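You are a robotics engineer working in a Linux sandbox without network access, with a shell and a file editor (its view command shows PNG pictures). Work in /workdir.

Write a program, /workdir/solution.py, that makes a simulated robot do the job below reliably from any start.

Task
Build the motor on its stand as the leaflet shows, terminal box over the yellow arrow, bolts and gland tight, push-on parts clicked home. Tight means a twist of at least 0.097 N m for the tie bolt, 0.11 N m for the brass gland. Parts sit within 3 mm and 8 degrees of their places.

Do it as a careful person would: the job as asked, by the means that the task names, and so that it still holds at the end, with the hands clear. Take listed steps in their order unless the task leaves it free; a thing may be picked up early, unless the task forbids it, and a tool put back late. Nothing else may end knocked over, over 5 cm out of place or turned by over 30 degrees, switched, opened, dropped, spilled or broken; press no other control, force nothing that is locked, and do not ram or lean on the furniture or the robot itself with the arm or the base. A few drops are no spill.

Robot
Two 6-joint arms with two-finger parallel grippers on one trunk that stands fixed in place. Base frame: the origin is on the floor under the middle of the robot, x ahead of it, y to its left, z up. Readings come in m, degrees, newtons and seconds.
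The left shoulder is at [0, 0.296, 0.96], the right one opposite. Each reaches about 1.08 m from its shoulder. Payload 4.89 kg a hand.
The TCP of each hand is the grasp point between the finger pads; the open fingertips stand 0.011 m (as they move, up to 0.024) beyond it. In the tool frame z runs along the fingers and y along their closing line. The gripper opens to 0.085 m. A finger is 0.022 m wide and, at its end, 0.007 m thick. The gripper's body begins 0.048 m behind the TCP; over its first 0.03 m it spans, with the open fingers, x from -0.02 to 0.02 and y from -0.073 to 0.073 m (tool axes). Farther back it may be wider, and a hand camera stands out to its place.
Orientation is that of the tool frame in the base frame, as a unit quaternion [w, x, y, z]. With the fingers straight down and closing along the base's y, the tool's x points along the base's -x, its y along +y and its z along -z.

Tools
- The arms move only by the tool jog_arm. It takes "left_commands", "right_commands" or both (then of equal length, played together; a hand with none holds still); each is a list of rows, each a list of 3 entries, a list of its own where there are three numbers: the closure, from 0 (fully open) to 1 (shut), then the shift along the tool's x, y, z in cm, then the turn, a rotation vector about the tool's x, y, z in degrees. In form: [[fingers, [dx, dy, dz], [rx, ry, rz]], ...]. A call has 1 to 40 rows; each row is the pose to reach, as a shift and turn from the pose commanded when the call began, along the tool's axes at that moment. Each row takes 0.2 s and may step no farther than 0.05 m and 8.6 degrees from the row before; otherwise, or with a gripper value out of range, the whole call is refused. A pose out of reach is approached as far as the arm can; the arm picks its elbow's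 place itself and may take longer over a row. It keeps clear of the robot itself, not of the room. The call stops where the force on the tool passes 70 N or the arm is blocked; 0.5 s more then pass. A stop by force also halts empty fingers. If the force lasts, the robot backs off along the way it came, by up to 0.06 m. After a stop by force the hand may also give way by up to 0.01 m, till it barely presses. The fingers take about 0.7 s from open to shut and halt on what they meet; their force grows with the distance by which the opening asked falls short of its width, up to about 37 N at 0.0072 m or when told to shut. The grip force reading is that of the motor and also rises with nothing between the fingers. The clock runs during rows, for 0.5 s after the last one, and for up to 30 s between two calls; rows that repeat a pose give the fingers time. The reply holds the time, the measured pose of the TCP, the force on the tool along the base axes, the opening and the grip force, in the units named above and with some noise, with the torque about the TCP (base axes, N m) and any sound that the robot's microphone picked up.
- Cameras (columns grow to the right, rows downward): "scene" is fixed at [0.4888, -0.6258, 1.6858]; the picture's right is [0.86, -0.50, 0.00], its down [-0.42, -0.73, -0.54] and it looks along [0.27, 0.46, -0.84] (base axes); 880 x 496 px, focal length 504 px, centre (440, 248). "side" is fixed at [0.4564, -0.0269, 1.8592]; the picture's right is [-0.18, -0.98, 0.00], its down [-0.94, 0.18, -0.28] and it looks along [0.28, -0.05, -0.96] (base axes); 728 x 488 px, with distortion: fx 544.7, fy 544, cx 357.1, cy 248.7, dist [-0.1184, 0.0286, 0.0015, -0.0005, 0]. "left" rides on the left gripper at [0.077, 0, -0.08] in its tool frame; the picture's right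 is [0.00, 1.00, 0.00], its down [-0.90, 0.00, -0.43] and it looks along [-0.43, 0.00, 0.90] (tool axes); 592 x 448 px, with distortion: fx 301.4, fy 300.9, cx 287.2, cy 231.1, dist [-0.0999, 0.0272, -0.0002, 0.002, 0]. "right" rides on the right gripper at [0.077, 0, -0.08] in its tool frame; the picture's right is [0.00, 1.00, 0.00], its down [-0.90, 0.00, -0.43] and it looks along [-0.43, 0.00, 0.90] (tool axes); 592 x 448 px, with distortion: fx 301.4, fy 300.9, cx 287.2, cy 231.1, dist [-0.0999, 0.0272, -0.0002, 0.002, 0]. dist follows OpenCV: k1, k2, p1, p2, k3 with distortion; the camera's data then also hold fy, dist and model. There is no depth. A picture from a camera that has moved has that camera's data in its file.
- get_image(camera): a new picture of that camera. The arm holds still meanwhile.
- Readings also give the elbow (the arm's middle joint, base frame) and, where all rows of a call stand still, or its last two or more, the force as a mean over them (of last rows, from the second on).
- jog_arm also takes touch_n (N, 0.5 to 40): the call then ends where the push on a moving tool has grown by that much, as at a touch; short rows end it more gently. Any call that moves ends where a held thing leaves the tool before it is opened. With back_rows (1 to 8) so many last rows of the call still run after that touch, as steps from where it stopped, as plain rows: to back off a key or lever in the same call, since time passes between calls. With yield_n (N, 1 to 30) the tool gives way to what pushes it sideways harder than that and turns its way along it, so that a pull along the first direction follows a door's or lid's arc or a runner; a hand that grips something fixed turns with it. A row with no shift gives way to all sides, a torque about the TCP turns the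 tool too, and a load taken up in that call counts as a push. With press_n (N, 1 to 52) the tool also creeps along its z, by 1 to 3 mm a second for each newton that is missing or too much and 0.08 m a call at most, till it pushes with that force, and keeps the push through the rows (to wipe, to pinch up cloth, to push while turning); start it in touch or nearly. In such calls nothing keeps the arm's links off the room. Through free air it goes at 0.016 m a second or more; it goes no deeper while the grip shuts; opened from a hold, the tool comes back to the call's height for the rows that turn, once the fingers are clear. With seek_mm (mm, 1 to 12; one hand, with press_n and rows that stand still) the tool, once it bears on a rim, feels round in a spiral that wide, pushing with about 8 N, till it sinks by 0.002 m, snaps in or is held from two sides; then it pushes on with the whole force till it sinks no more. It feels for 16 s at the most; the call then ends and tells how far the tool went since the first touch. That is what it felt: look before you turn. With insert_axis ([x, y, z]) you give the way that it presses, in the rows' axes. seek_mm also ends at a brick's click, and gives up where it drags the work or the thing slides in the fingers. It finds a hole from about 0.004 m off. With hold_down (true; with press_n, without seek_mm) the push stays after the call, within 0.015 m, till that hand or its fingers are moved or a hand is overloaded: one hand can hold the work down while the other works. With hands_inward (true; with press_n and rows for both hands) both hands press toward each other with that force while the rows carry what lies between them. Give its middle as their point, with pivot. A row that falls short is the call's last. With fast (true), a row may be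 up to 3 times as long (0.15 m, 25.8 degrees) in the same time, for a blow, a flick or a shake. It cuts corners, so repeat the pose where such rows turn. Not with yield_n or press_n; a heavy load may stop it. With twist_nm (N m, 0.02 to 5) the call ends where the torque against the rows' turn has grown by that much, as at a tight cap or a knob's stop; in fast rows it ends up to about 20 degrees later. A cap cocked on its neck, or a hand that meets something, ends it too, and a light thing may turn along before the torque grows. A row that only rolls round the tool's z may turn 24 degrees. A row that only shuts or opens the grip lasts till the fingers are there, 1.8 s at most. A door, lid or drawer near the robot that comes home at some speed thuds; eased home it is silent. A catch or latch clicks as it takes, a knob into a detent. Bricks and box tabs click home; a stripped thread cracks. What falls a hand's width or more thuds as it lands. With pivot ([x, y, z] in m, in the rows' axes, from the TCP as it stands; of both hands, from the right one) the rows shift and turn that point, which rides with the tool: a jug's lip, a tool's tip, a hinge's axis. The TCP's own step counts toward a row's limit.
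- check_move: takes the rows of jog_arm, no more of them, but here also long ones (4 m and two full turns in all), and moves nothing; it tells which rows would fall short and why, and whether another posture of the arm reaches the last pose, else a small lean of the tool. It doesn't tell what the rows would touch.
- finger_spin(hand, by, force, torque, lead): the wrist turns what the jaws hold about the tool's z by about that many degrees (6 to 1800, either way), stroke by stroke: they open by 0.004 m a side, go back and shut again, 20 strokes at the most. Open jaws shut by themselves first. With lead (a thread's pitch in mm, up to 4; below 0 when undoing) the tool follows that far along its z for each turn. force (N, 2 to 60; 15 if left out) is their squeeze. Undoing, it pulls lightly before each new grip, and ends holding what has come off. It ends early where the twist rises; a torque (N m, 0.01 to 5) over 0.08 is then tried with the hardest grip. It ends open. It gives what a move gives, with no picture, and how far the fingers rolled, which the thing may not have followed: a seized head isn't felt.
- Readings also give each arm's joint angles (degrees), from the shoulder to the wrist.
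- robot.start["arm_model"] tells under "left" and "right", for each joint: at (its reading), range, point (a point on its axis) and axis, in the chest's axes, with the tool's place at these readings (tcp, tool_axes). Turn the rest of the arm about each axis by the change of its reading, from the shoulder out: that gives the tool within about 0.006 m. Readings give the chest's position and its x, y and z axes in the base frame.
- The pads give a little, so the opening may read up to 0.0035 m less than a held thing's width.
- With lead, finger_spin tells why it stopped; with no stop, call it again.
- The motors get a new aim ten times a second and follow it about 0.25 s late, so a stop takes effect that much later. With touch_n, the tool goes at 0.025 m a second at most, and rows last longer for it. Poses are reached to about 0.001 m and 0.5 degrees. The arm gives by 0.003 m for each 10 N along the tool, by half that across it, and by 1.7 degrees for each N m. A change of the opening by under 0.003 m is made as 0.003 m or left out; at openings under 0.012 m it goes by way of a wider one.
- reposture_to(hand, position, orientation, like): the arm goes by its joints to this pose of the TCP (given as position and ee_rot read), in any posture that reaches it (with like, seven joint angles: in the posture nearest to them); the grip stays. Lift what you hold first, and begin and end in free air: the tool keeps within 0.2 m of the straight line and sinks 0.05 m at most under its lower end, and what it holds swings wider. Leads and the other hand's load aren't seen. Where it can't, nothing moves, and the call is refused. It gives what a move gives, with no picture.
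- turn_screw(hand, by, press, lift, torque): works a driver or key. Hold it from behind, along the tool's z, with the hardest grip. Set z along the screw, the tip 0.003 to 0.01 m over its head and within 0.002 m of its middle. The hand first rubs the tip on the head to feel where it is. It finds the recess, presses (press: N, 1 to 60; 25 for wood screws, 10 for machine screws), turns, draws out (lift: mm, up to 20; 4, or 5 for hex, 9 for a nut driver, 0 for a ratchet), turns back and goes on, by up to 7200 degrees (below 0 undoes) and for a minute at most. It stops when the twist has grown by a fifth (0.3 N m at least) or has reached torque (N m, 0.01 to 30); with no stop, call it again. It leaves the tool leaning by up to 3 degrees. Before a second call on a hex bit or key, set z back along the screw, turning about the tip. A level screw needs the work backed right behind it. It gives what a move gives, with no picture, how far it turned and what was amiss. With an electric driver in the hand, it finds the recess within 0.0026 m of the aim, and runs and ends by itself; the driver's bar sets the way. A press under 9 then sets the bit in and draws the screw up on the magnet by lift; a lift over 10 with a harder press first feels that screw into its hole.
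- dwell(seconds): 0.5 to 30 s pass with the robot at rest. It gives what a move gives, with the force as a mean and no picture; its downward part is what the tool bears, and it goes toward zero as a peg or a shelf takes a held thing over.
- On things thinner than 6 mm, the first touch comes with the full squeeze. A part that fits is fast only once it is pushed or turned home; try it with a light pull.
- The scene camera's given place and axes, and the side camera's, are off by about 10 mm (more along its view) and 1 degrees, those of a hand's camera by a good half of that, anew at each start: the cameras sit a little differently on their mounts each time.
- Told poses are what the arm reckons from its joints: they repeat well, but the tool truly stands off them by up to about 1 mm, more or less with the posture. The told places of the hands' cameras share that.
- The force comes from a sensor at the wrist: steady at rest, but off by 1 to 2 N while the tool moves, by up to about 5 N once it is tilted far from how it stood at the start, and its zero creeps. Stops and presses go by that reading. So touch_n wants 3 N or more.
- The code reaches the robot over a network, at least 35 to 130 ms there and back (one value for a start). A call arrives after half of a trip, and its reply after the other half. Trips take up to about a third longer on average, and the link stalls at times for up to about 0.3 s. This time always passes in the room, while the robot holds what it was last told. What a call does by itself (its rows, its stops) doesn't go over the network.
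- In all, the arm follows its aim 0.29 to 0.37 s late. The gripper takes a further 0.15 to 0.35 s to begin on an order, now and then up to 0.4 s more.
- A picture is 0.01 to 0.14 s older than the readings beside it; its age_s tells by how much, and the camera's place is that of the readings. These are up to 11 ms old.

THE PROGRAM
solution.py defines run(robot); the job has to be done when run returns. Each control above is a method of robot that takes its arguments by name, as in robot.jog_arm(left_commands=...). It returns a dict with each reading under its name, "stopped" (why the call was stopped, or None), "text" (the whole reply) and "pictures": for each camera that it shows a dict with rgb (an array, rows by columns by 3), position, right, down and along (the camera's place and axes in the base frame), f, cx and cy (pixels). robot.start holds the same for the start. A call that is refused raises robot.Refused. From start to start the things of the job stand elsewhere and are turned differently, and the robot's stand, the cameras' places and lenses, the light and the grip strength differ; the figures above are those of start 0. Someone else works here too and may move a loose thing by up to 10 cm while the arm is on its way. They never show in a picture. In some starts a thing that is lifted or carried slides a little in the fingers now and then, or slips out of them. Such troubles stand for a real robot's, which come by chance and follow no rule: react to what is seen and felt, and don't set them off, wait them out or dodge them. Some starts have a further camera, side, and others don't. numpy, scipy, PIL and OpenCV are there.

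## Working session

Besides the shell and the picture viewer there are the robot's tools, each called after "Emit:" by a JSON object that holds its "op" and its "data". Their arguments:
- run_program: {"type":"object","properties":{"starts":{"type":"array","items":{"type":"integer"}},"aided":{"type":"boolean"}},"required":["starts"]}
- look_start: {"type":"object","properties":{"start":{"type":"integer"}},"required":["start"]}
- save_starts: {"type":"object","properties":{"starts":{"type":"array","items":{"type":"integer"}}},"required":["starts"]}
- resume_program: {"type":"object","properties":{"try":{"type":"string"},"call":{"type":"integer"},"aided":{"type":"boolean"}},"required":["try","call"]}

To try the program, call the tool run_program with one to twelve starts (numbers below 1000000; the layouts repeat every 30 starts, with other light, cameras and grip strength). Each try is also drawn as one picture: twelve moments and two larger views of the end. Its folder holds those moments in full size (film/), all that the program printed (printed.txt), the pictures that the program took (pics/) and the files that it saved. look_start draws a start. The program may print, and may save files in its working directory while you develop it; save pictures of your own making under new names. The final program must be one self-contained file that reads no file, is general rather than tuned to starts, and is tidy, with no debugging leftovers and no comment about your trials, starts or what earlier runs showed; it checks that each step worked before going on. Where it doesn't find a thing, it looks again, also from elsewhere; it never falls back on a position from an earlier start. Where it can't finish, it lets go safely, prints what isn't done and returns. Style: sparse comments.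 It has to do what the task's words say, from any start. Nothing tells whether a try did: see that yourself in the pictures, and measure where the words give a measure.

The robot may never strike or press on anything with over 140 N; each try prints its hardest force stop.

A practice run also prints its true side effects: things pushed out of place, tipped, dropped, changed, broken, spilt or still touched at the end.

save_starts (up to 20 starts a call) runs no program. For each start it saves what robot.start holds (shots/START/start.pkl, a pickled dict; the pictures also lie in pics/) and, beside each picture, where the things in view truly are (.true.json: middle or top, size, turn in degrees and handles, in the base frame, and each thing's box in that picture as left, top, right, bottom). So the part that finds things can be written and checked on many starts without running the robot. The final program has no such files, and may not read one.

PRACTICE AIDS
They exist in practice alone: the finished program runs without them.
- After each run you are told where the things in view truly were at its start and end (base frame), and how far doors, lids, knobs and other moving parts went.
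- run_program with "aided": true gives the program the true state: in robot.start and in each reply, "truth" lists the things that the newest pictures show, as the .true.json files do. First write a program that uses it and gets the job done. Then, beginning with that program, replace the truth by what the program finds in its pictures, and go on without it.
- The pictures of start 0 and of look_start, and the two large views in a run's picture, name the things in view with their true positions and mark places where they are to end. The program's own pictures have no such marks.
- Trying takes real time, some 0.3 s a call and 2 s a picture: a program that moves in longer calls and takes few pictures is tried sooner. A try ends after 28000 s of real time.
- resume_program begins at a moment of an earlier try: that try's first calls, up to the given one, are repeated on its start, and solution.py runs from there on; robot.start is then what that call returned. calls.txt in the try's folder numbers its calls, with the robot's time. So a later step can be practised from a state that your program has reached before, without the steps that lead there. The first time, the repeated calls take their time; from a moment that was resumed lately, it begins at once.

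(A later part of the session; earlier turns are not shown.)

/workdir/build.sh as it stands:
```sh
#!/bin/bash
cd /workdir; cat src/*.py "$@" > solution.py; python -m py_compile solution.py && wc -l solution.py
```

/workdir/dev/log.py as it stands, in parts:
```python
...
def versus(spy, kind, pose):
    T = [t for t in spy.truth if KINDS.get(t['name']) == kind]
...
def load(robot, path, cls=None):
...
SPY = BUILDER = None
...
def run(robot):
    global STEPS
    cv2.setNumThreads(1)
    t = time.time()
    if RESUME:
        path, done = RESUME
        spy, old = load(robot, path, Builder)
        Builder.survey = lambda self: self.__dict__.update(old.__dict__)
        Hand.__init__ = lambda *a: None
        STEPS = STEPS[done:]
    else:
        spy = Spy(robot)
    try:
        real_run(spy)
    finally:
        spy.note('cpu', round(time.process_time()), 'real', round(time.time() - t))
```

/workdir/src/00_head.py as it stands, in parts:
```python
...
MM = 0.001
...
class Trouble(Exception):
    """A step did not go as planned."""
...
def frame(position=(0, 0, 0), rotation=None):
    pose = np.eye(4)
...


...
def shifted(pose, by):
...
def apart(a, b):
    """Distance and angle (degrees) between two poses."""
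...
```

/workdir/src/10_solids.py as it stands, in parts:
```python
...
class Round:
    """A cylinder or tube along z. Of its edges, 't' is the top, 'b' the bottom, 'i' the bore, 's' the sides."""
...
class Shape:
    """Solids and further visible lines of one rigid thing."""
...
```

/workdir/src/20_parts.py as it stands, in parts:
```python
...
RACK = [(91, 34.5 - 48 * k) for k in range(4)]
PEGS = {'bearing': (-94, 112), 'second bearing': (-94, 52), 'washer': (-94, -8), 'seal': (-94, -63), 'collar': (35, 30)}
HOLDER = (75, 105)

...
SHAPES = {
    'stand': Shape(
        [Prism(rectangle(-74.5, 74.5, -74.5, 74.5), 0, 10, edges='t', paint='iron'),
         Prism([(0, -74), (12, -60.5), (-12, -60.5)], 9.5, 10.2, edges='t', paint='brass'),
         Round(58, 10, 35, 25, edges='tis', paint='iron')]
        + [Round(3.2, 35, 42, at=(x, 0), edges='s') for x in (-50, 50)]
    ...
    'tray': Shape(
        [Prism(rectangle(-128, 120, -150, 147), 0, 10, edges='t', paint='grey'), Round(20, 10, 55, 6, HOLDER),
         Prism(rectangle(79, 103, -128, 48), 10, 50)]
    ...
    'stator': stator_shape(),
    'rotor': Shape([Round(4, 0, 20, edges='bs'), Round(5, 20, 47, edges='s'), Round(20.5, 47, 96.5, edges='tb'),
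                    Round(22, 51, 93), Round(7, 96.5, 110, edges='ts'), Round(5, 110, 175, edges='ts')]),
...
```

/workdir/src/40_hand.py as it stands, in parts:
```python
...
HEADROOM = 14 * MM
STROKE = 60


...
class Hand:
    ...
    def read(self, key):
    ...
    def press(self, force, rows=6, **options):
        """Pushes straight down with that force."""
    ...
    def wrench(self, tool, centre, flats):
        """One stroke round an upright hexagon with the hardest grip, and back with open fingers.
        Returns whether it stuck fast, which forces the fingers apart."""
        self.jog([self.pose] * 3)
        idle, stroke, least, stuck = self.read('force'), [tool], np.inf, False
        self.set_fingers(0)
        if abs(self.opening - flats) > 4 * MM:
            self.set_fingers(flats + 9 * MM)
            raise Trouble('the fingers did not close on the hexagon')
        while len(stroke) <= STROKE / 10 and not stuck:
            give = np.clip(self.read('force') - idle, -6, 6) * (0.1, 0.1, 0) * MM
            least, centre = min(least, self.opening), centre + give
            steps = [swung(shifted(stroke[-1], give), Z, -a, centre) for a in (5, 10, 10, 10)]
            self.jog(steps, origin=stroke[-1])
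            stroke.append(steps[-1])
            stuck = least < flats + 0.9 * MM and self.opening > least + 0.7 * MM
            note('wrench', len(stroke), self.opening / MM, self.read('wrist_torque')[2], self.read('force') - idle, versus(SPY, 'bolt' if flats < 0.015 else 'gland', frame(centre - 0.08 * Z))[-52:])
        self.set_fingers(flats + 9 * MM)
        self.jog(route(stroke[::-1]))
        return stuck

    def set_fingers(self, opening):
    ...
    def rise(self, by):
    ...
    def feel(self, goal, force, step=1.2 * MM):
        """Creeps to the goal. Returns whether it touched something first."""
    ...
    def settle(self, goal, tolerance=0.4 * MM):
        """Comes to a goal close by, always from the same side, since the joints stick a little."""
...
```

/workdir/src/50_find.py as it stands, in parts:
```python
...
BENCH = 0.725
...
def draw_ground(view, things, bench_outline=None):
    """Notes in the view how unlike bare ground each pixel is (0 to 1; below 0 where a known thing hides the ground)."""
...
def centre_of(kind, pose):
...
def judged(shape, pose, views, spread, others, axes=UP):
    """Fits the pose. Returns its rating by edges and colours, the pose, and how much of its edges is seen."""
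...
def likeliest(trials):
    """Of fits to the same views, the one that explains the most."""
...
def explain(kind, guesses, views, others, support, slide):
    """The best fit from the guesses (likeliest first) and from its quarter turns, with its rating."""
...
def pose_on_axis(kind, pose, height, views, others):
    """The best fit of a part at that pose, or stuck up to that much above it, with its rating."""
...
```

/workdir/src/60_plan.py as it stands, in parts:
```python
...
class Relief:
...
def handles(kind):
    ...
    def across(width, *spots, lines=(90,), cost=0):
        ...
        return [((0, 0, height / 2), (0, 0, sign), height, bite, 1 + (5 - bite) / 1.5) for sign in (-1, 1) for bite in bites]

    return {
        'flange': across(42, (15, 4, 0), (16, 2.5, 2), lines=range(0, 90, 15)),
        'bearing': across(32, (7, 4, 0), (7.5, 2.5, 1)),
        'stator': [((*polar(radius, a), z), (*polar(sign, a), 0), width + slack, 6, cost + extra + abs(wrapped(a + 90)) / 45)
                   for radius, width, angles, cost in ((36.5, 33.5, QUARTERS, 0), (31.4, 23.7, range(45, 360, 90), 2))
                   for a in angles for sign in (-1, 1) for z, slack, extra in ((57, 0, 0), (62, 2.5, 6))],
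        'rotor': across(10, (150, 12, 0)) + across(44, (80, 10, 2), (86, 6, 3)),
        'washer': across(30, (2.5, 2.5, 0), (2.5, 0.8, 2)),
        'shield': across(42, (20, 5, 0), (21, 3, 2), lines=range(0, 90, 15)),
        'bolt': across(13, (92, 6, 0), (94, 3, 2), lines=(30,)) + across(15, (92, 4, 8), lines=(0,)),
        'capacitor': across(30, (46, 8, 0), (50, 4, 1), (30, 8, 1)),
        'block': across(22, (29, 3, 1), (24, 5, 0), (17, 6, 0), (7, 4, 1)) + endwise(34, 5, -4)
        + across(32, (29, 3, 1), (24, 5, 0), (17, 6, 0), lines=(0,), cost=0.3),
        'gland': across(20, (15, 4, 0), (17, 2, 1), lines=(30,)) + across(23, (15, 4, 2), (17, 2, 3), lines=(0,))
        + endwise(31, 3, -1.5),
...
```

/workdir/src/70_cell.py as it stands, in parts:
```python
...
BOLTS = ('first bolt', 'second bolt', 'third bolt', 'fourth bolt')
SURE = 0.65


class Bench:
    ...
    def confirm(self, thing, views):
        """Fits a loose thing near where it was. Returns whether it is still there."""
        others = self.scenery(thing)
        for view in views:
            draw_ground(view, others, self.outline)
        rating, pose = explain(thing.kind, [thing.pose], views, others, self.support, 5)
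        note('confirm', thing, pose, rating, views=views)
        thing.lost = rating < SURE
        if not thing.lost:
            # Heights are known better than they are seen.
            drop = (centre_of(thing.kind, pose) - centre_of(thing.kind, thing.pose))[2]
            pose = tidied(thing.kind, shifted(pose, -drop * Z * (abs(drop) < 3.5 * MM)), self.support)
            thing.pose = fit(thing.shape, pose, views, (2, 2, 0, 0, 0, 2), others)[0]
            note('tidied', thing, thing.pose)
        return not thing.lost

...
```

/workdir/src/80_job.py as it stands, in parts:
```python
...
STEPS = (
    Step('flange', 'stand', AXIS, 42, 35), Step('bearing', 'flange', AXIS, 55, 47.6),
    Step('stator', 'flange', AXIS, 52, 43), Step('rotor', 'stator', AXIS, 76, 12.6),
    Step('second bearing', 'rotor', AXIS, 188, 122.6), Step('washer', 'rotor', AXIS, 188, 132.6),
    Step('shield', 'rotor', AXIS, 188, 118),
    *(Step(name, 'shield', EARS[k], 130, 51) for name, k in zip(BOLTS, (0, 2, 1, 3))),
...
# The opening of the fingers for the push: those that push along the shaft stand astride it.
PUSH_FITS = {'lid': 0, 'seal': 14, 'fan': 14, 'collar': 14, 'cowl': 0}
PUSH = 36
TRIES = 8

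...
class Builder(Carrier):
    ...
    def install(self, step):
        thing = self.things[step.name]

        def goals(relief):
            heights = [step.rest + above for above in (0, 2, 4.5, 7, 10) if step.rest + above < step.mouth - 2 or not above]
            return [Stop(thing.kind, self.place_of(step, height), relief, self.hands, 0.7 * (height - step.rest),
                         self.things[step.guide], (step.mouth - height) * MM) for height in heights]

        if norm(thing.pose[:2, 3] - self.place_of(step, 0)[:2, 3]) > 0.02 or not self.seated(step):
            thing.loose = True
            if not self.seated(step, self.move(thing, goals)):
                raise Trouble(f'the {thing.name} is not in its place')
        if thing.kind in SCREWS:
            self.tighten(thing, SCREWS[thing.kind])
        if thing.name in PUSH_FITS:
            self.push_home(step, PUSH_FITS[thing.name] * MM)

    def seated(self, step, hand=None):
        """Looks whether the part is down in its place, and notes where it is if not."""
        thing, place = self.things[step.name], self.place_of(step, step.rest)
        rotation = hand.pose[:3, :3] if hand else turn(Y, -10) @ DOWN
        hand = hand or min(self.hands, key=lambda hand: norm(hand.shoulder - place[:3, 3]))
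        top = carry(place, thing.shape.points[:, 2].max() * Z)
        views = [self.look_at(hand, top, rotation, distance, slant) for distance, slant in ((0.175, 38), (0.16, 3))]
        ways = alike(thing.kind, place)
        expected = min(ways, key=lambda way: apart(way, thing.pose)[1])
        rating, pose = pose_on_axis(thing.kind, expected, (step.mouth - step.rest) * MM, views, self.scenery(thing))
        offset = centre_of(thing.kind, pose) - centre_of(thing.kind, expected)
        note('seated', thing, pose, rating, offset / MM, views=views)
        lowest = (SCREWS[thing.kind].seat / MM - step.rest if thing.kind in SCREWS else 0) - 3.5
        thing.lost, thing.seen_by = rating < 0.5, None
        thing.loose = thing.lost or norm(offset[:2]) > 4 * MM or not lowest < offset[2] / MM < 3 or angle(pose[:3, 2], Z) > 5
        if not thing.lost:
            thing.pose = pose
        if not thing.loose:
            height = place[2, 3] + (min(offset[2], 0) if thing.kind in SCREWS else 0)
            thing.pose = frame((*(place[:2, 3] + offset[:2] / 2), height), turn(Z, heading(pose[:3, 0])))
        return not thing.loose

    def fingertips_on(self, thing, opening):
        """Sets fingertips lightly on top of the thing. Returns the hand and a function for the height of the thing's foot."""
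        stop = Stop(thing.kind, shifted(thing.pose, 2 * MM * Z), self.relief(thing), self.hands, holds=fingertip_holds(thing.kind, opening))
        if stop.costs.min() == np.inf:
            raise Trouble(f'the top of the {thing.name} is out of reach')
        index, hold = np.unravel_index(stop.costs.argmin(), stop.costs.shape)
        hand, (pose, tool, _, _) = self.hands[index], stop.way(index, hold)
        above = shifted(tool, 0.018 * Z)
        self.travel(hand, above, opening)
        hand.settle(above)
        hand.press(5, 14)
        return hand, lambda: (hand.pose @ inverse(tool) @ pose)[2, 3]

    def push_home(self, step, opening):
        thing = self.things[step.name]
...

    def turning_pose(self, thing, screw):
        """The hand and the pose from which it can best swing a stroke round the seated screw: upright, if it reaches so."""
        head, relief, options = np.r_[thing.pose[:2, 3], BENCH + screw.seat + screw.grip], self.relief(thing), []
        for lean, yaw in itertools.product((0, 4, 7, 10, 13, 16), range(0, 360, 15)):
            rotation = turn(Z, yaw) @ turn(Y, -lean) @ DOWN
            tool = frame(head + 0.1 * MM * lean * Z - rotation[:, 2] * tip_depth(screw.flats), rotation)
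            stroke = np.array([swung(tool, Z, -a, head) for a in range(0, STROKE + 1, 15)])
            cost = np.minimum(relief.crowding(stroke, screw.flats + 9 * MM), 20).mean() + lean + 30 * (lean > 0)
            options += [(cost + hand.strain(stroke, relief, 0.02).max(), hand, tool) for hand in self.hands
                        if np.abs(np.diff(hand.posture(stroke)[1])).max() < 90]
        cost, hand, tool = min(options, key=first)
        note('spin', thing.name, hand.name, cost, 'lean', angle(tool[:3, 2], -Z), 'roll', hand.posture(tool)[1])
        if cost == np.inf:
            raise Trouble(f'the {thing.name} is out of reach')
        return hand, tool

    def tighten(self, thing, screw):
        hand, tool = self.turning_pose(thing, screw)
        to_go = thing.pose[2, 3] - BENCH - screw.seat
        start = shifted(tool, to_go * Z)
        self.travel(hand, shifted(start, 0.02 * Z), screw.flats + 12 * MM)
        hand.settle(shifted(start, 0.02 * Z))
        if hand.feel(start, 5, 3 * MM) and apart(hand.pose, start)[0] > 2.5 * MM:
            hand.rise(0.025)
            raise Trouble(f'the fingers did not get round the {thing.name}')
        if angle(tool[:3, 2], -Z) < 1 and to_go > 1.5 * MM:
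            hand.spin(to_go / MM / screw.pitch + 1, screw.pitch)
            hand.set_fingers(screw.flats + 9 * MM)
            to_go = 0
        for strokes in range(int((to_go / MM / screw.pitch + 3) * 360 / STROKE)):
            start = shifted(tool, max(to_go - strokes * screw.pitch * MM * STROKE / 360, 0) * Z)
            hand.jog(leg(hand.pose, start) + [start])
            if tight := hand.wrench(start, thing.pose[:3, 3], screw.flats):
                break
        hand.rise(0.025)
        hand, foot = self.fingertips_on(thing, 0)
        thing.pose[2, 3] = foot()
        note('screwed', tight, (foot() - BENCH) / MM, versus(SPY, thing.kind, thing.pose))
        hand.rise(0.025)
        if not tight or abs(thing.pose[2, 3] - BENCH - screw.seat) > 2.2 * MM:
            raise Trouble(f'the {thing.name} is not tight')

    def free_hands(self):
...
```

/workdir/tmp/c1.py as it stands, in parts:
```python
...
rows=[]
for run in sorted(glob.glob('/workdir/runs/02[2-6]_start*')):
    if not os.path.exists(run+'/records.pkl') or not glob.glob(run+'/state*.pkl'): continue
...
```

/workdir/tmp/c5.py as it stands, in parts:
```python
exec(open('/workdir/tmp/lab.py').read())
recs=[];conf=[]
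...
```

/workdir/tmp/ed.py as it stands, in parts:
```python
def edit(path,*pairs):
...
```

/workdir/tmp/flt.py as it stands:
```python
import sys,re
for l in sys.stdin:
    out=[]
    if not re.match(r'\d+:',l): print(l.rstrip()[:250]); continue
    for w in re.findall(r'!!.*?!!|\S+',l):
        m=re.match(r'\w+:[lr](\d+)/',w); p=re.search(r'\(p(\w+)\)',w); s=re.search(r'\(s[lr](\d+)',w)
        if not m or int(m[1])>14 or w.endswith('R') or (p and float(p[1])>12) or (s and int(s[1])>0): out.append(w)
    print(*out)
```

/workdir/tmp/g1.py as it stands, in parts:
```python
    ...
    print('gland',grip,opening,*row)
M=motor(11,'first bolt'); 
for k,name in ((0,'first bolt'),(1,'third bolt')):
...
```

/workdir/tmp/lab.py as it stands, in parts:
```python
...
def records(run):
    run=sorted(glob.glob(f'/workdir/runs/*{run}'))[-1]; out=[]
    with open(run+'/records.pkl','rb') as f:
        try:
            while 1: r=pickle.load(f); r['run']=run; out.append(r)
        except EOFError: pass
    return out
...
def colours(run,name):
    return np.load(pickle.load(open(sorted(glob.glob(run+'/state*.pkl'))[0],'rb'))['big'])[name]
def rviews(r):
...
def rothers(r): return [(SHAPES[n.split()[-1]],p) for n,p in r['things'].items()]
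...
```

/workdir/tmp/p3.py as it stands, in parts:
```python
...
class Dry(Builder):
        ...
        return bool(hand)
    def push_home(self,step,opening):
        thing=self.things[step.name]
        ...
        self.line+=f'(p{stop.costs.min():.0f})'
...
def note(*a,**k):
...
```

```bash
cd /workdir; cat > tmp/c6.py <<'E'
exec(open('/workdir/tmp/lab.py').read())
res=collections.defaultdict(list)
for run in sorted(glob.glob('/workdir/runs/02[2-6]_start*')):
    if not os.path.exists(run+'/records.pkl') or not glob.glob(run+'/state*.pkl'): continue
    big=dict(np.load(pickle.load(open(sorted(glob.glob(run+'/state*.pkl'))[0],'rb'))['big']))
    for r in records(run.split('/')[-1]):
        if r['tag']=='confirm' and r['kind']=='bolt' and r['before'][2,2]>0.99 and r['name']!='first bolt':
            views=rviews(r); others=rothers(r)
            for v in views: draw_ground(v,others,big['outline'])
            k=BOLTS.index(r['name']); tray=r['things']['tray']
            for j in (k-1,k):
                p=tray@frame(np.r_[RACK[j],10]*MM)
                print(run[-11:],k,'empty' if j<k else 'there',[round(judged(SHAPES['bolt'],p,views,s,others)[0],2) for s in ((1.5,1.5,1,1.5,1.5,30),(5,5,5,14,14,15))])
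E
OMP_NUM_THREADS=1 python tmp/c6.py; cat tmp/ed.py
```

```text
024_start17 1 empty [np.float64(0.07), np.float64(0.08)]
024_start17 1 there [np.float64(0.88), np.float64(0.73)]
024_start17 2 empty [np.float64(0.01), np.float64(0.19)]
024_start17 2 there [np.float64(0.91), np.float64(0.8)]
024_start17 3 empty [np.float64(0.03), np.float64(0.03)]
024_start17 3 there [np.float64(0.76), np.float64(0.75)]
026_start11 1 empty [np.float64(-0.09), np.float64(-0.01)]
026_start11 1 there [np.float64(0.91), np.float64(0.88)]
026_start11 2 empty [np.float64(-0.05), np.float64(0.02)]
026_start11 2 there [np.float64(0.87), np.float64(0.84)]
026_start11 3 empty [np.float64(0.13), np.float64(0.13)]
026_start11 3 there [np.float64(0.95), np.float64(0.93)]
/026_start6 1 empty [np.float64(-0.08), np.float64(0.09)]
/026_start6 1 there [np.float64(0.89), np.float64(0.86)]
/026_start6 2 empty [np.float64(-0.08), np.float64(0.08)]
/026_start6 2 there [np.float64(0.9), np.float64(0.75)]
/026_start6 3 empty [np.float64(-0.03), np.float64(0.13)]
/026_start6 3 there [np.float64(0.45), np.float64(0.57)]
def edit(path,*pairs):
    p='/workdir/src/'+path if not path.startswith('dev') else '/workdir/'+path
    import glob; p=glob.glob(p+'*')[0]; s=open(p).read()
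    for pair in pairs:
        if len(pair)==2:
            assert s.count(pair[0])==1,(s.count(pair[0]),pair[0]); s=s.replace(*pair)
        else:
            assert s.count(pair[0])==1,(s.count(pair[0]),pair[0]); i=s.index(pair[0]); j=s.index(pair[1],i+1) if pair[1] else len(s); s=s[:i]+pair[2]+s[j:]
    open(p,'w').write(s)
```

```bash
cd /workdir; cat > tmp/c7.py <<'E'
exec(open('/workdir/tmp/lab.py').read())
res=collections.defaultdict(list)
for run in sorted(glob.glob('/workdir/runs/0[12]*_start*')):
    if not os.path.exists(run+'/records.pkl'): continue
    for r in records(run.split('/')[-1]):
        if r['tag'] in('seated','confirm','grip'): res[r['tag'],r['kind']].append(r['rest'][0])
for k in sorted(res): print(k,len(res[k]),np.sort(res[k])[:6].round(2).tolist(),'med',np.median(res[k]).round(2))
for run in sorted(glob.glob('/workdir/runs/02[4-6]_start*')):
    if not glob.glob(run+'/state*.pkl'): continue
    R=[r for r in records(run.split('/')[-1]) if r['tag']=='seated']
    for a,b in zip(R,R[1:]):
        if a['name']==b['name']: continue
        views=rviews(a); others=rothers(a)+[(SHAPES[a['kind']],a['pose'])]
        step=[s for s in STEPS if s.name==b['name']][0]
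        rating,pose=pose_on_axis(b['kind'],b['pose'],(step.mouth-step.rest)*MM,views,others)
        print(run[-7:],b['name'],'absent %.2f'%rating,(centre_of(b['kind'],pose)-centre_of(b['kind'],b['pose']))/MM,flush=True)
E
OMP_NUM_THREADS=1 timeout 500 python tmp/c7.py
```

```text
('confirm', 'bearing') 12 [1.07, 1.15, 1.15, 1.16, 1.17, 1.17] med 1.18
('confirm', 'block') 5 [1.01, 1.08, 1.24, 1.31, 1.33] med 1.24
('confirm', 'bolt') 15 [0.67, 0.77, 0.83, 0.86, 0.86, 0.88] med 0.92
('confirm', 'capacitor') 5 [0.99, 1.03, 1.13, 1.25, 1.31] med 1.13
('confirm', 'collar') 2 [1.03, 1.12] med 1.08
('confirm', 'cowl') 1 [1.14] med 1.14
('confirm', 'fan') 1 [1.22] med 1.22
('confirm', 'flange') 6 [1.17, 1.23, 1.23, 1.24, 1.24, 1.25] med 1.23
('confirm', 'gland') 3 [0.98, 1.01, 1.01] med 1.01
('confirm', 'lid') 5 [1.32, 1.34, 1.36, 1.37, 1.38] med 1.36
('confirm', 'rotor') 10 [0.77, 0.79, 0.81, 0.9, 0.91, 0.92] med 0.91
('confirm', 'seal') 3 [1.13, 1.15, 1.16] med 1.15
('confirm', 'shield') 6 [1.04, 1.08, 1.08, 1.13, 1.13, 1.13] med 1.1
('confirm', 'stator') 8 [1.01, 1.02, 1.03, 1.04, 1.04, 1.06] med 1.04
('confirm', 'washer') 8 [1.17, 1.18, 1.19, 1.21, 1.21, 1.22] med 1.21
('grip', 'bearing') 24 [1.03, 1.14, 1.14, 1.15, 1.15, 1.17] med 1.2
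('grip', 'block') 6 [1.02, 1.03, 1.17, 1.17, 1.2, 1.21] med 1.17
('grip', 'bolt') 34 [0.82, 0.82, 0.85, 0.86, 0.87, 0.91] med 1.0
('grip', 'capacitor') 23 [0.55, 0.57, 0.58, 0.58, 0.59, 0.59] med 0.72
('grip', 'collar') 2 [1.29, 1.31] med 1.3
('grip', 'cowl') 2 [0.9, 0.9] med 0.9
('grip', 'fan') 2 [0.88, 0.97] med 0.93
('grip', 'flange') 12 [1.0, 1.03, 1.04, 1.04, 1.04, 1.06] med 1.06
('grip', 'gland') 6 [0.91, 0.95, 0.95, 0.96, 1.0, 1.01] med 0.96
('grip', 'lid') 17 [1.08, 1.14, 1.15, 1.15, 1.16, 1.17] med 1.19
('grip', 'rotor') 34 [0.64, 0.79, 0.8, 0.83, 0.86, 0.86] med 0.95
('grip', 'seal') 2 [1.03, 1.14] med 1.09
('grip', 'shield') 15 [0.89, 0.9, 0.91, 0.92, 0.93, 0.95] med 0.96
('grip', 'stator') 18 [0.88, 0.89, 0.89, 0.9, 0.91, 0.92] med 0.93
('grip', 'washer') 12 [1.04, 1.06, 1.07, 1.07, 1.09, 1.1] med 1.11
('seated', 'bearing') 12 [1.11, 1.13, 1.13, 1.13, 1.17, 1.2] med 1.22
('seated', 'block') 2 [1.22, 1.22] med 1.22
('seated', 'bolt') 44 [0.54, 0.58, 0.59, 0.61, 0.61, 0.62] med 0.72
('seated', 'capacitor') 2 [1.16, 1.21] med 1.18
('seated', 'collar') 1 [1.25] med 1.25
('seated', 'cowl') 1 [1.04] med 1.04
('seated', 'fan') 1 [1.15] med 1.15
('seated', 'flange') 6 [1.17, 1.18, 1.19, 1.19, 1.2, 1.2] med 1.19
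('seated', 'gland') 2 [0.83, 0.97] med 0.9
('seated', 'lid') 2 [0.34, 1.25] med 0.8
('seated', 'rotor') 6 [0.73, 0.74, 0.76, 0.77, 0.82, 0.86] med 0.77
('seated', 'seal') 1 [1.03] med 1.03
('seated', 'shield') 6 [1.04, 1.05, 1.07, 1.07, 1.08, 1.11] med 1.07
('seated', 'stator') 6 [1.03, 1.03, 1.04, 1.04, 1.05, 1.06] med 1.04
('seated', 'washer') 6 [1.06, 1.08, 1.1, 1.11, 1.15, 1.15] med 1.1
start17 bearing absent 0.22 [ 0.  -0.4 -0.5]
start17 stator absent 0.04 [ 0.1 -1.6  3.4]
start17 rotor absent 0.49 [-1.  -3.1  2.8]
start17 second bearing absent 0.29 [ 2.5 -1.2 -0. ]
start17 washer absent 0.33 [-2.1  0.5  0.5]
start17 shield absent 0.30 [ 3.6  4.3 -9.9]
start17 first bolt absent 0.24 [-6.3 -3.3 81.1]
start17 second bolt absent 0.42 [ 0.4 -8.2 25.9]
start17 third bolt absent 0.31 [-4.5  3.1 -4.3]
start17 fourth bolt absent 0.29 [-2.9 -1.6 23.5]
start17 capacitor absent 0.14 [-0.7 -2.3 -5.8]
start17 block absent 0.22 [-0.2  3.  -2. ]
start17 gland absent 0.07 [-1.6  1.9 -2.4]
start17 lid absent 0.62 [-0.5  1.6  0.6]
_start2 bearing absent 0.23 [  0.4  -0.  -10.5]
_start2 stator absent -0.02 [-1.8 -4.2 -0.3]
_start2 rotor absent 0.60 [ 1.1 -1.5  1.6]
_start2 second bearing absent 0.35 [1.2 1.  1.7]
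_start2 washer absent 0.40 [-0.8 -0.6 -2.5]
_start2 shield absent 0.28 [-1.4 -4.4 -6. ]
_start2 first bolt absent 0.09 [ 2.7 11.6  0.4]
start11 bearing absent 0.12 [-0.1 -0.5 -1.1]
start11 stator absent 0.00 [-2.4  0.9  3.3]
start11 rotor absent 0.54 [-0.2 -0.   0.3]
start11 second bearing absent 0.31 [ 1.4 -0.9 -1. ]
start11 washer absent 0.39 [ 1.6 -0.5 -4.8]
start11 shield absent 0.33 [-0.4 -1.4 -9.3]
start11 first bolt absent 0.19 [-12.3 -21.6  21.2]
start11 second bolt absent 0.17 [-1.7  5.7  4. ]
start11 third bolt absent 0.15 [0.7 0.1 0.6]
start11 fourth bolt absent 0.18 [ -6.1 -11.6  25.9]
start11 capacitor absent 0.05 [-1.5 -1.7 -6.2]
start11 block absent 0.02 [ -0.1   0.4 -11.9]
start11 gland absent 0.41 [-1.2  1.9 -1. ]
start11 lid absent 0.09 [-0.3 -0.6 -1. ]
start11 seal absent 0.09 [ 0.6  2.9 35.9]
start11 fan absent -0.08 [ -1.8   0.  -12.6]
start11 collar absent 0.06 [ 1.7 -2.5 -4.7]
start11 cowl absent -0.19 [-5.2 -1.2 69. ]
start19 bearing absent 0.12 [-1.1  0.7  0.5]
start19 stator absent -0.04 [ 0.5  1.2 15.3]
start19 rotor absent 0.51 [-2.5 -2.6  9.1]
start19 second bearing absent 0.30 [ 1.8 -1.3  1.6]
start19 washer absent 0.36 [ 0.   0.7 -2. ]
start19 shield absent 0.28 [ -0.6  -1.  -10.6]
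start19 first bolt absent 0.07 [ 4.5  7.8 75.4]
_start2 bearing absent 0.19 [-1.2  0.4 -0.1]
_start2 stator absent -0.08 [ 6.8 10.7  3.1]
_start2 rotor absent 0.56 [-0.9 -0.9  1.2]
_start2 second bearing absent 0.31 [ 4.6 -6.  -1. ]
_start2 washer absent 0.36 [-3.1  1.4  6.4]
_start2 shield absent 0.28 [-0.2  1.9 -5.2]
_start2 first bolt absent 0.08 [ 6.   8.  -4.1]
_start6 bearing absent 0.19 [-0.3 -0.3 -0.9]
_start6 stator absent -0.00 [-2.   0.3  3.4]
_start6 rotor absent 0.45 [ 3.1  0.7 -0.3]
_start6 second bearing absent 0.33 [ 0.9  1.9 -0.5]
_start6 washer absent 0.47 [ 1.8 -0.  -4.1]
_start6 shield absent 0.28 [ -0.6  -1.2 -10.2]
_start6 first bolt absent -0.03 [-0.7 -0.6 -0.6]
_start6 second bolt absent 0.39 [-1.4  0.1 13.9]
_start6 third bolt absent 0.36 [-3.4  9.5 77.8]
```

```bash
cd /workdir; cat > tmp/e.py <<'E'
exec(open('/workdir/tmp/ed.py').read())
edit('20',("    'rotor': Shape([","    'washer'","""    'rotor': Shape([Round(4.2, 0, 20, edges='bs'), Round(5.5, 20, 48, edges='s'), Round(20.8, 48, 96.5, edges='tb'),
                    Round(21.7, 53, 91.6), Round(7.9, 96.5, 109.5, edges='ts'), Round(5.5, 109.5, 173.6, edges='s'),
                    Round(4.6, 173.6, 175, edges='t')]),
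"""),("HOLDER = (75, 105)","HOLDER = (75.5, 104.2)"),("Round(20, 10, 55, 6, HOLDER)","Round(20, 10, 55, 6.4, HOLDER)"))
edit('60',("across(10, (150, 12, 0))","across(11.5, (150, 12, 0))"))
edit('40',("""        idle, stroke, least, stuck = self.read('force'), [tool], np.inf, False
""","""        idle, idle_twist = self.read('force'), self.read('wrist_torque')[2]
        stroke, least, stuck = [tool], np.inf, False
"""),("""            stuck = least < flats + 0.9 * MM and self.opening > least + 0.7 * MM
""","""            forced_apart = least < flats + 0.9 * MM and self.opening > least + 0.7 * MM
            stuck = forced_apart or self.read('wrist_torque')[2] - idle_twist > FIRM_TWIST
"""),("Returns whether it stuck fast, which forces the fingers apart.","Returns whether it stuck fast: the twist is high, or the corners force the fingers apart."),
("STROKE = 60\n","STROKE, FIRM_TWIST = 60, 0.24\n"),
("self.read('wrist_torque')[2], self.read('force') - idle, versus","self.read('wrist_torque')[2] - idle_twist, self.read('force') - idle, versus"))
edit('70',("""        rating, pose = explain(thing.kind, [thing.pose], views, others, self.support, 5)
        note('confirm', thing, pose, rating, views=views)
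        thing.lost = rating < SURE
""","""        if in_hole := thing.kind == 'bolt' and thing.pose[2, 2] > 0.95:
            rating, pose = likeliest([judged(thing.shape, thing.pose, views, (s, s, s, s, s, 30), others) for s in (1, 2, 4)])
        else:
            rating, pose = explain(thing.kind, [thing.pose], views, others, self.support, 5)
        note('confirm', thing, pose, rating, views=views)
        thing.lost = rating < (FAINT if in_hole else SURE)
"""),("SURE = 0.65\n","# The least rating of a fit, and that for a bolt in a hole, of which little shows.\nSURE, FAINT = 0.65, 0.38\n"))
edit('80',("PUSH_FITS = {'lid': 0, 'seal': 14, 'fan': 14, 'collar': 14, 'cowl': 0}\nPUSH = 36\n","PUSH_FITS = {'lid': 0, 'fan': 14 * MM, 'collar': 14 * MM, 'cowl': 0}\nPUSHES = (34, 46)\n"),
("            self.push_home(step, PUSH_FITS[thing.name] * MM)","            self.push_home(thing)"),
("rating < 0.5, None","rating < (FAINT if thing.kind == 'bolt' else SURE), None"),
("""        hand.settle(above)
        hand.press(5, 14)
""","""        hand.settle(above)
        if not hand.feel(shifted(tool, -9 * MM * Z), 5, 1.5 * MM):
            hand.rise(0.03)
            raise Trouble(f'the fingertips did not meet the {thing.name}')
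"""),
("    def push_home(","    def turning_pose","""    def push_home(self, thing):
        \"\"\"Pushes on the part till its click is heard or felt.\"\"\"
        pusher, foot = self.fingertips_on(thing, PUSH_FITS[thing.name])
        before = foot()
        note('touch', thing.name, (foot() - BENCH) / MM)
        for force in PUSHES:
            pusher.press(force, 8)
            note('push', force, (foot() - BENCH) / MM, pusher.clicked, versus(SPY, thing.kind, thing.pose))
            if home := any(hand.clicked for hand in self.hands) or 0.9 * MM < before - foot() < 3 * MM:
                break
        pusher.press(3, 6)
        pusher.rise(0.03)
        pusher.set_fingers(0.06)
        if not home:
            raise Trouble(f'the {thing.name} did not click home')
        for hand in self.hands:
            hand.clicked = False

"""),
("""        thing.pose[2, 3] = foot()
        note('screwed', tight, (foot() - BENCH) / MM, versus(SPY, thing.kind, thing.pose))
        hand.rise(0.025)
        if not tight or abs(thing.pose[2, 3] - BENCH - screw.seat) > 2.2 * MM:
            raise Trouble(f'the {thing.name} is not tight')
""","""        proud = foot() - BENCH - screw.seat
        note('screwed', tight, (foot() - BENCH) / MM, versus(SPY, thing.kind, thing.pose))
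        hand.rise(0.025)
        if not tight or abs(proud) > 2.2 * MM:
            raise Trouble(f'the {thing.name} is not tight')
"""),
("""        hand.rise(0.025)
        hand, foot = self.fingertips_on(thing, 0)
""","""        hand.rise(0.025)
        thing.pose[2, 3] = BENCH + screw.seat
        hand, foot = self.fingertips_on(thing, 0)
"""))
edit('dev/log',("'real', round(time.time() - t))","'real', round(time.time() - t), 'rss', __import__('resource').getrusage(0).ru_maxrss // 1024)"))
E
python tmp/e.py; ./build.sh dev/log.py; cat tmp/p3.py; OMP_NUM_THREADS=1 timeout 400 python tmp/p3.py 6 | python tmp/flt.py
```

```text
1977 solution.py
exec(open('tmp/lab.py').read())
class Dry(Builder):
    def inspect(self,thing,hand,tool,opening): thing.seen_by=hand.name
    def recover(self,thing): raise Trouble('lost '+thing.name)
    def plan(self,thing,goals,*w):
        r=super().plan(thing,goals,*w); self.last=r; return r
    def take(self,thing,hand,tool,width,gap):
        hand.load,hand.grip=thing,inverse(tool)@thing.pose; thing.seen_by=None
        self.line+=f' {thing.name.split()[0][:5]}:{hand.name[0]}{self.last[0]:.0f}/{angle(tool[:3,2],-Z):.0f}'
    def deliver(self,hand,stop,pose,opening):
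        self.line+=f'>{angle((pose@inverse(hand.grip))[:3,2],-Z):.0f}'+(f'+{stop.cost/0.7:.0f}' if 0<stop.cost<7.5 else '' if stop.cost==0 else 'R')
        hand.load.pose=pose; hand.load=None
    def seated(self,step,hand=None):
        t=self.things[step.name]
        if hand: t.pose=shifted(t.pose,(self.place_of(step,step.rest)[2,3]-t.pose[2,3])*Z); t.loose=False
        return bool(hand)
    def push_home(self,step,opening):
        thing=self.things[step.name]
        stop = Stop(thing.kind, shifted(thing.pose, 2 * MM * Z), self.relief(thing), self.hands, holds=fingertip_holds(thing.kind, opening))
        self.line+=f'(p{stop.costs.min():.0f})'
    def tighten(self,thing,screw):
        hand,tool=self.turning_pose(thing,screw); self.line+=f'(s{hand.name[0]}{angle(tool[:3,2],-Z):.0f}c{self.spun:.0f})'
        thing.pose[2,3]=BENCH+screw.seat
        self.push_home(thing,0)
def note(*a,**k):
    if a[0]=='spin': Dry.spun=a[3]
def dry(n):
    t0=time.time()
    f=sorted(glob.glob(f'/workdir/runs/*_start{n}/survey.pkl'))[-1]
    bot=Bot(); bot.start=pickle.load(open(f,'rb'))['start']
    b=Dry(bot); found=pickle.load(open(f'tmp/found{n}.pk','rb'))
    c=f'tmp/map{n}.pk'
    if not os.path.exists(c): pickle.dump(bench_map(survey(n)[1]),open(c,'wb'))
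    outline,backdrop=pickle.load(open(c,'rb')); b.outline=outline&~backdrop
    slope = cv2.distanceTransform(backdrop.astype(np.uint8), cv2.DIST_L2, 3) * CELL * 2
    b.ground = (BENCH + backdrop * np.minimum(0.05 + slope, 0.29)).astype(np.float32).repeat(2, 0).repeat(2, 1)
    for k,p in found.items():
        name={'bearing#':'second bearing',**{f'bolt#{i}':x for i,x in enumerate(BOLTS)}}.get(k,k)
        b.things[name]=t=Thing(name,tidied(name.split()[-1],p,b.support) if name in FREE_STANDING else p)
        if k in('tray','stand'):
            inside = carry(inverse(p), np.dstack([GRID, 0*b.support+BENCH + 5 * MM])); b.support[t.shape.solids[0].distance(inside) < 0] = BENCH + 10 * MM
    b.line=f'{n}:'
    for step in STEPS:
        try:
            if b.things['stator'].loose: b.clear_stand()
            b.install(step)
        except Trouble as e:
            b.line+=f' !!{e}!!'; t=b.things[step.name]; t.lost=False; t.loose=False; t.pose=b.place_of(step,step.rest)
    print(b.line,f'{time.time()-t0:.0f}s',flush=True)
if __name__=='__main__':
    import multiprocessing as mp
    cv2.setNumThreads(1)
    with mp.Pool(2) as P: P.map(dry,[int(a) for a in sys.argv[1:]] or STARTS,1)multiprocessing.pool.RemoteTraceback: 
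"""
Traceback (most recent call last):
  File "/workdir/tmp/p3.py", line 46, in dry
    b.install(step)
    ~~~~~~~~~^^^^^^
  File "/workdir/src/80_job.py", line 73, in install
    self.push_home(thing)
    ~~~~~~~~~~~~~~^^^^^^^
TypeError: Dry.push_home() missing 1 required positional argument: 'opening'
"""

The above exception was the direct cause of the following exception:

Traceback (most recent call last):
  File "/workdir/tmp/p3.py", line 53, in <module>
    with mp.Pool(2) as P: P.map(dry,[int(a) for a in sys.argv[1:]] or STARTS,1)
                          ~~~~~^^^^^^^^^^^^^^^^^^^^^^^^^^^^^^^^^^^^^^^^^^^^^^^^
TypeError: Dry.push_home() missing 1 required positional argument: 'opening'
```

```bash
cd /workdir; sed -i 's/def push_home(self,step,opening):/def push_home(self,step,opening=None):\n        opening=PUSH_FITS[step.name] if opening is None else 0/' tmp/p3.py; OMP_NUM_THREADS=1 timeout 400 python tmp/p3.py 6 2 | python tmp/flt.py
```

```text
2: rotor:r15/30>30R stato:l14/8>8R first:r11/22>22+2(sl10c42)(p2) third:r19/30>30+7(sl7c43)(p1) gland:r36/0>0R gland:r24/38>52(sr0c14)(p0) lid:r17/0>0+10(p0) 89s
6: rotor:r15/0>0R rotor:r35/45>45R capac:r37/21>15R capac:l18/45>45 gland:r36/0>0R gland:r24/38>52(sr0c14)(p0) lid:l17/0>0+10(p0) 92s
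```

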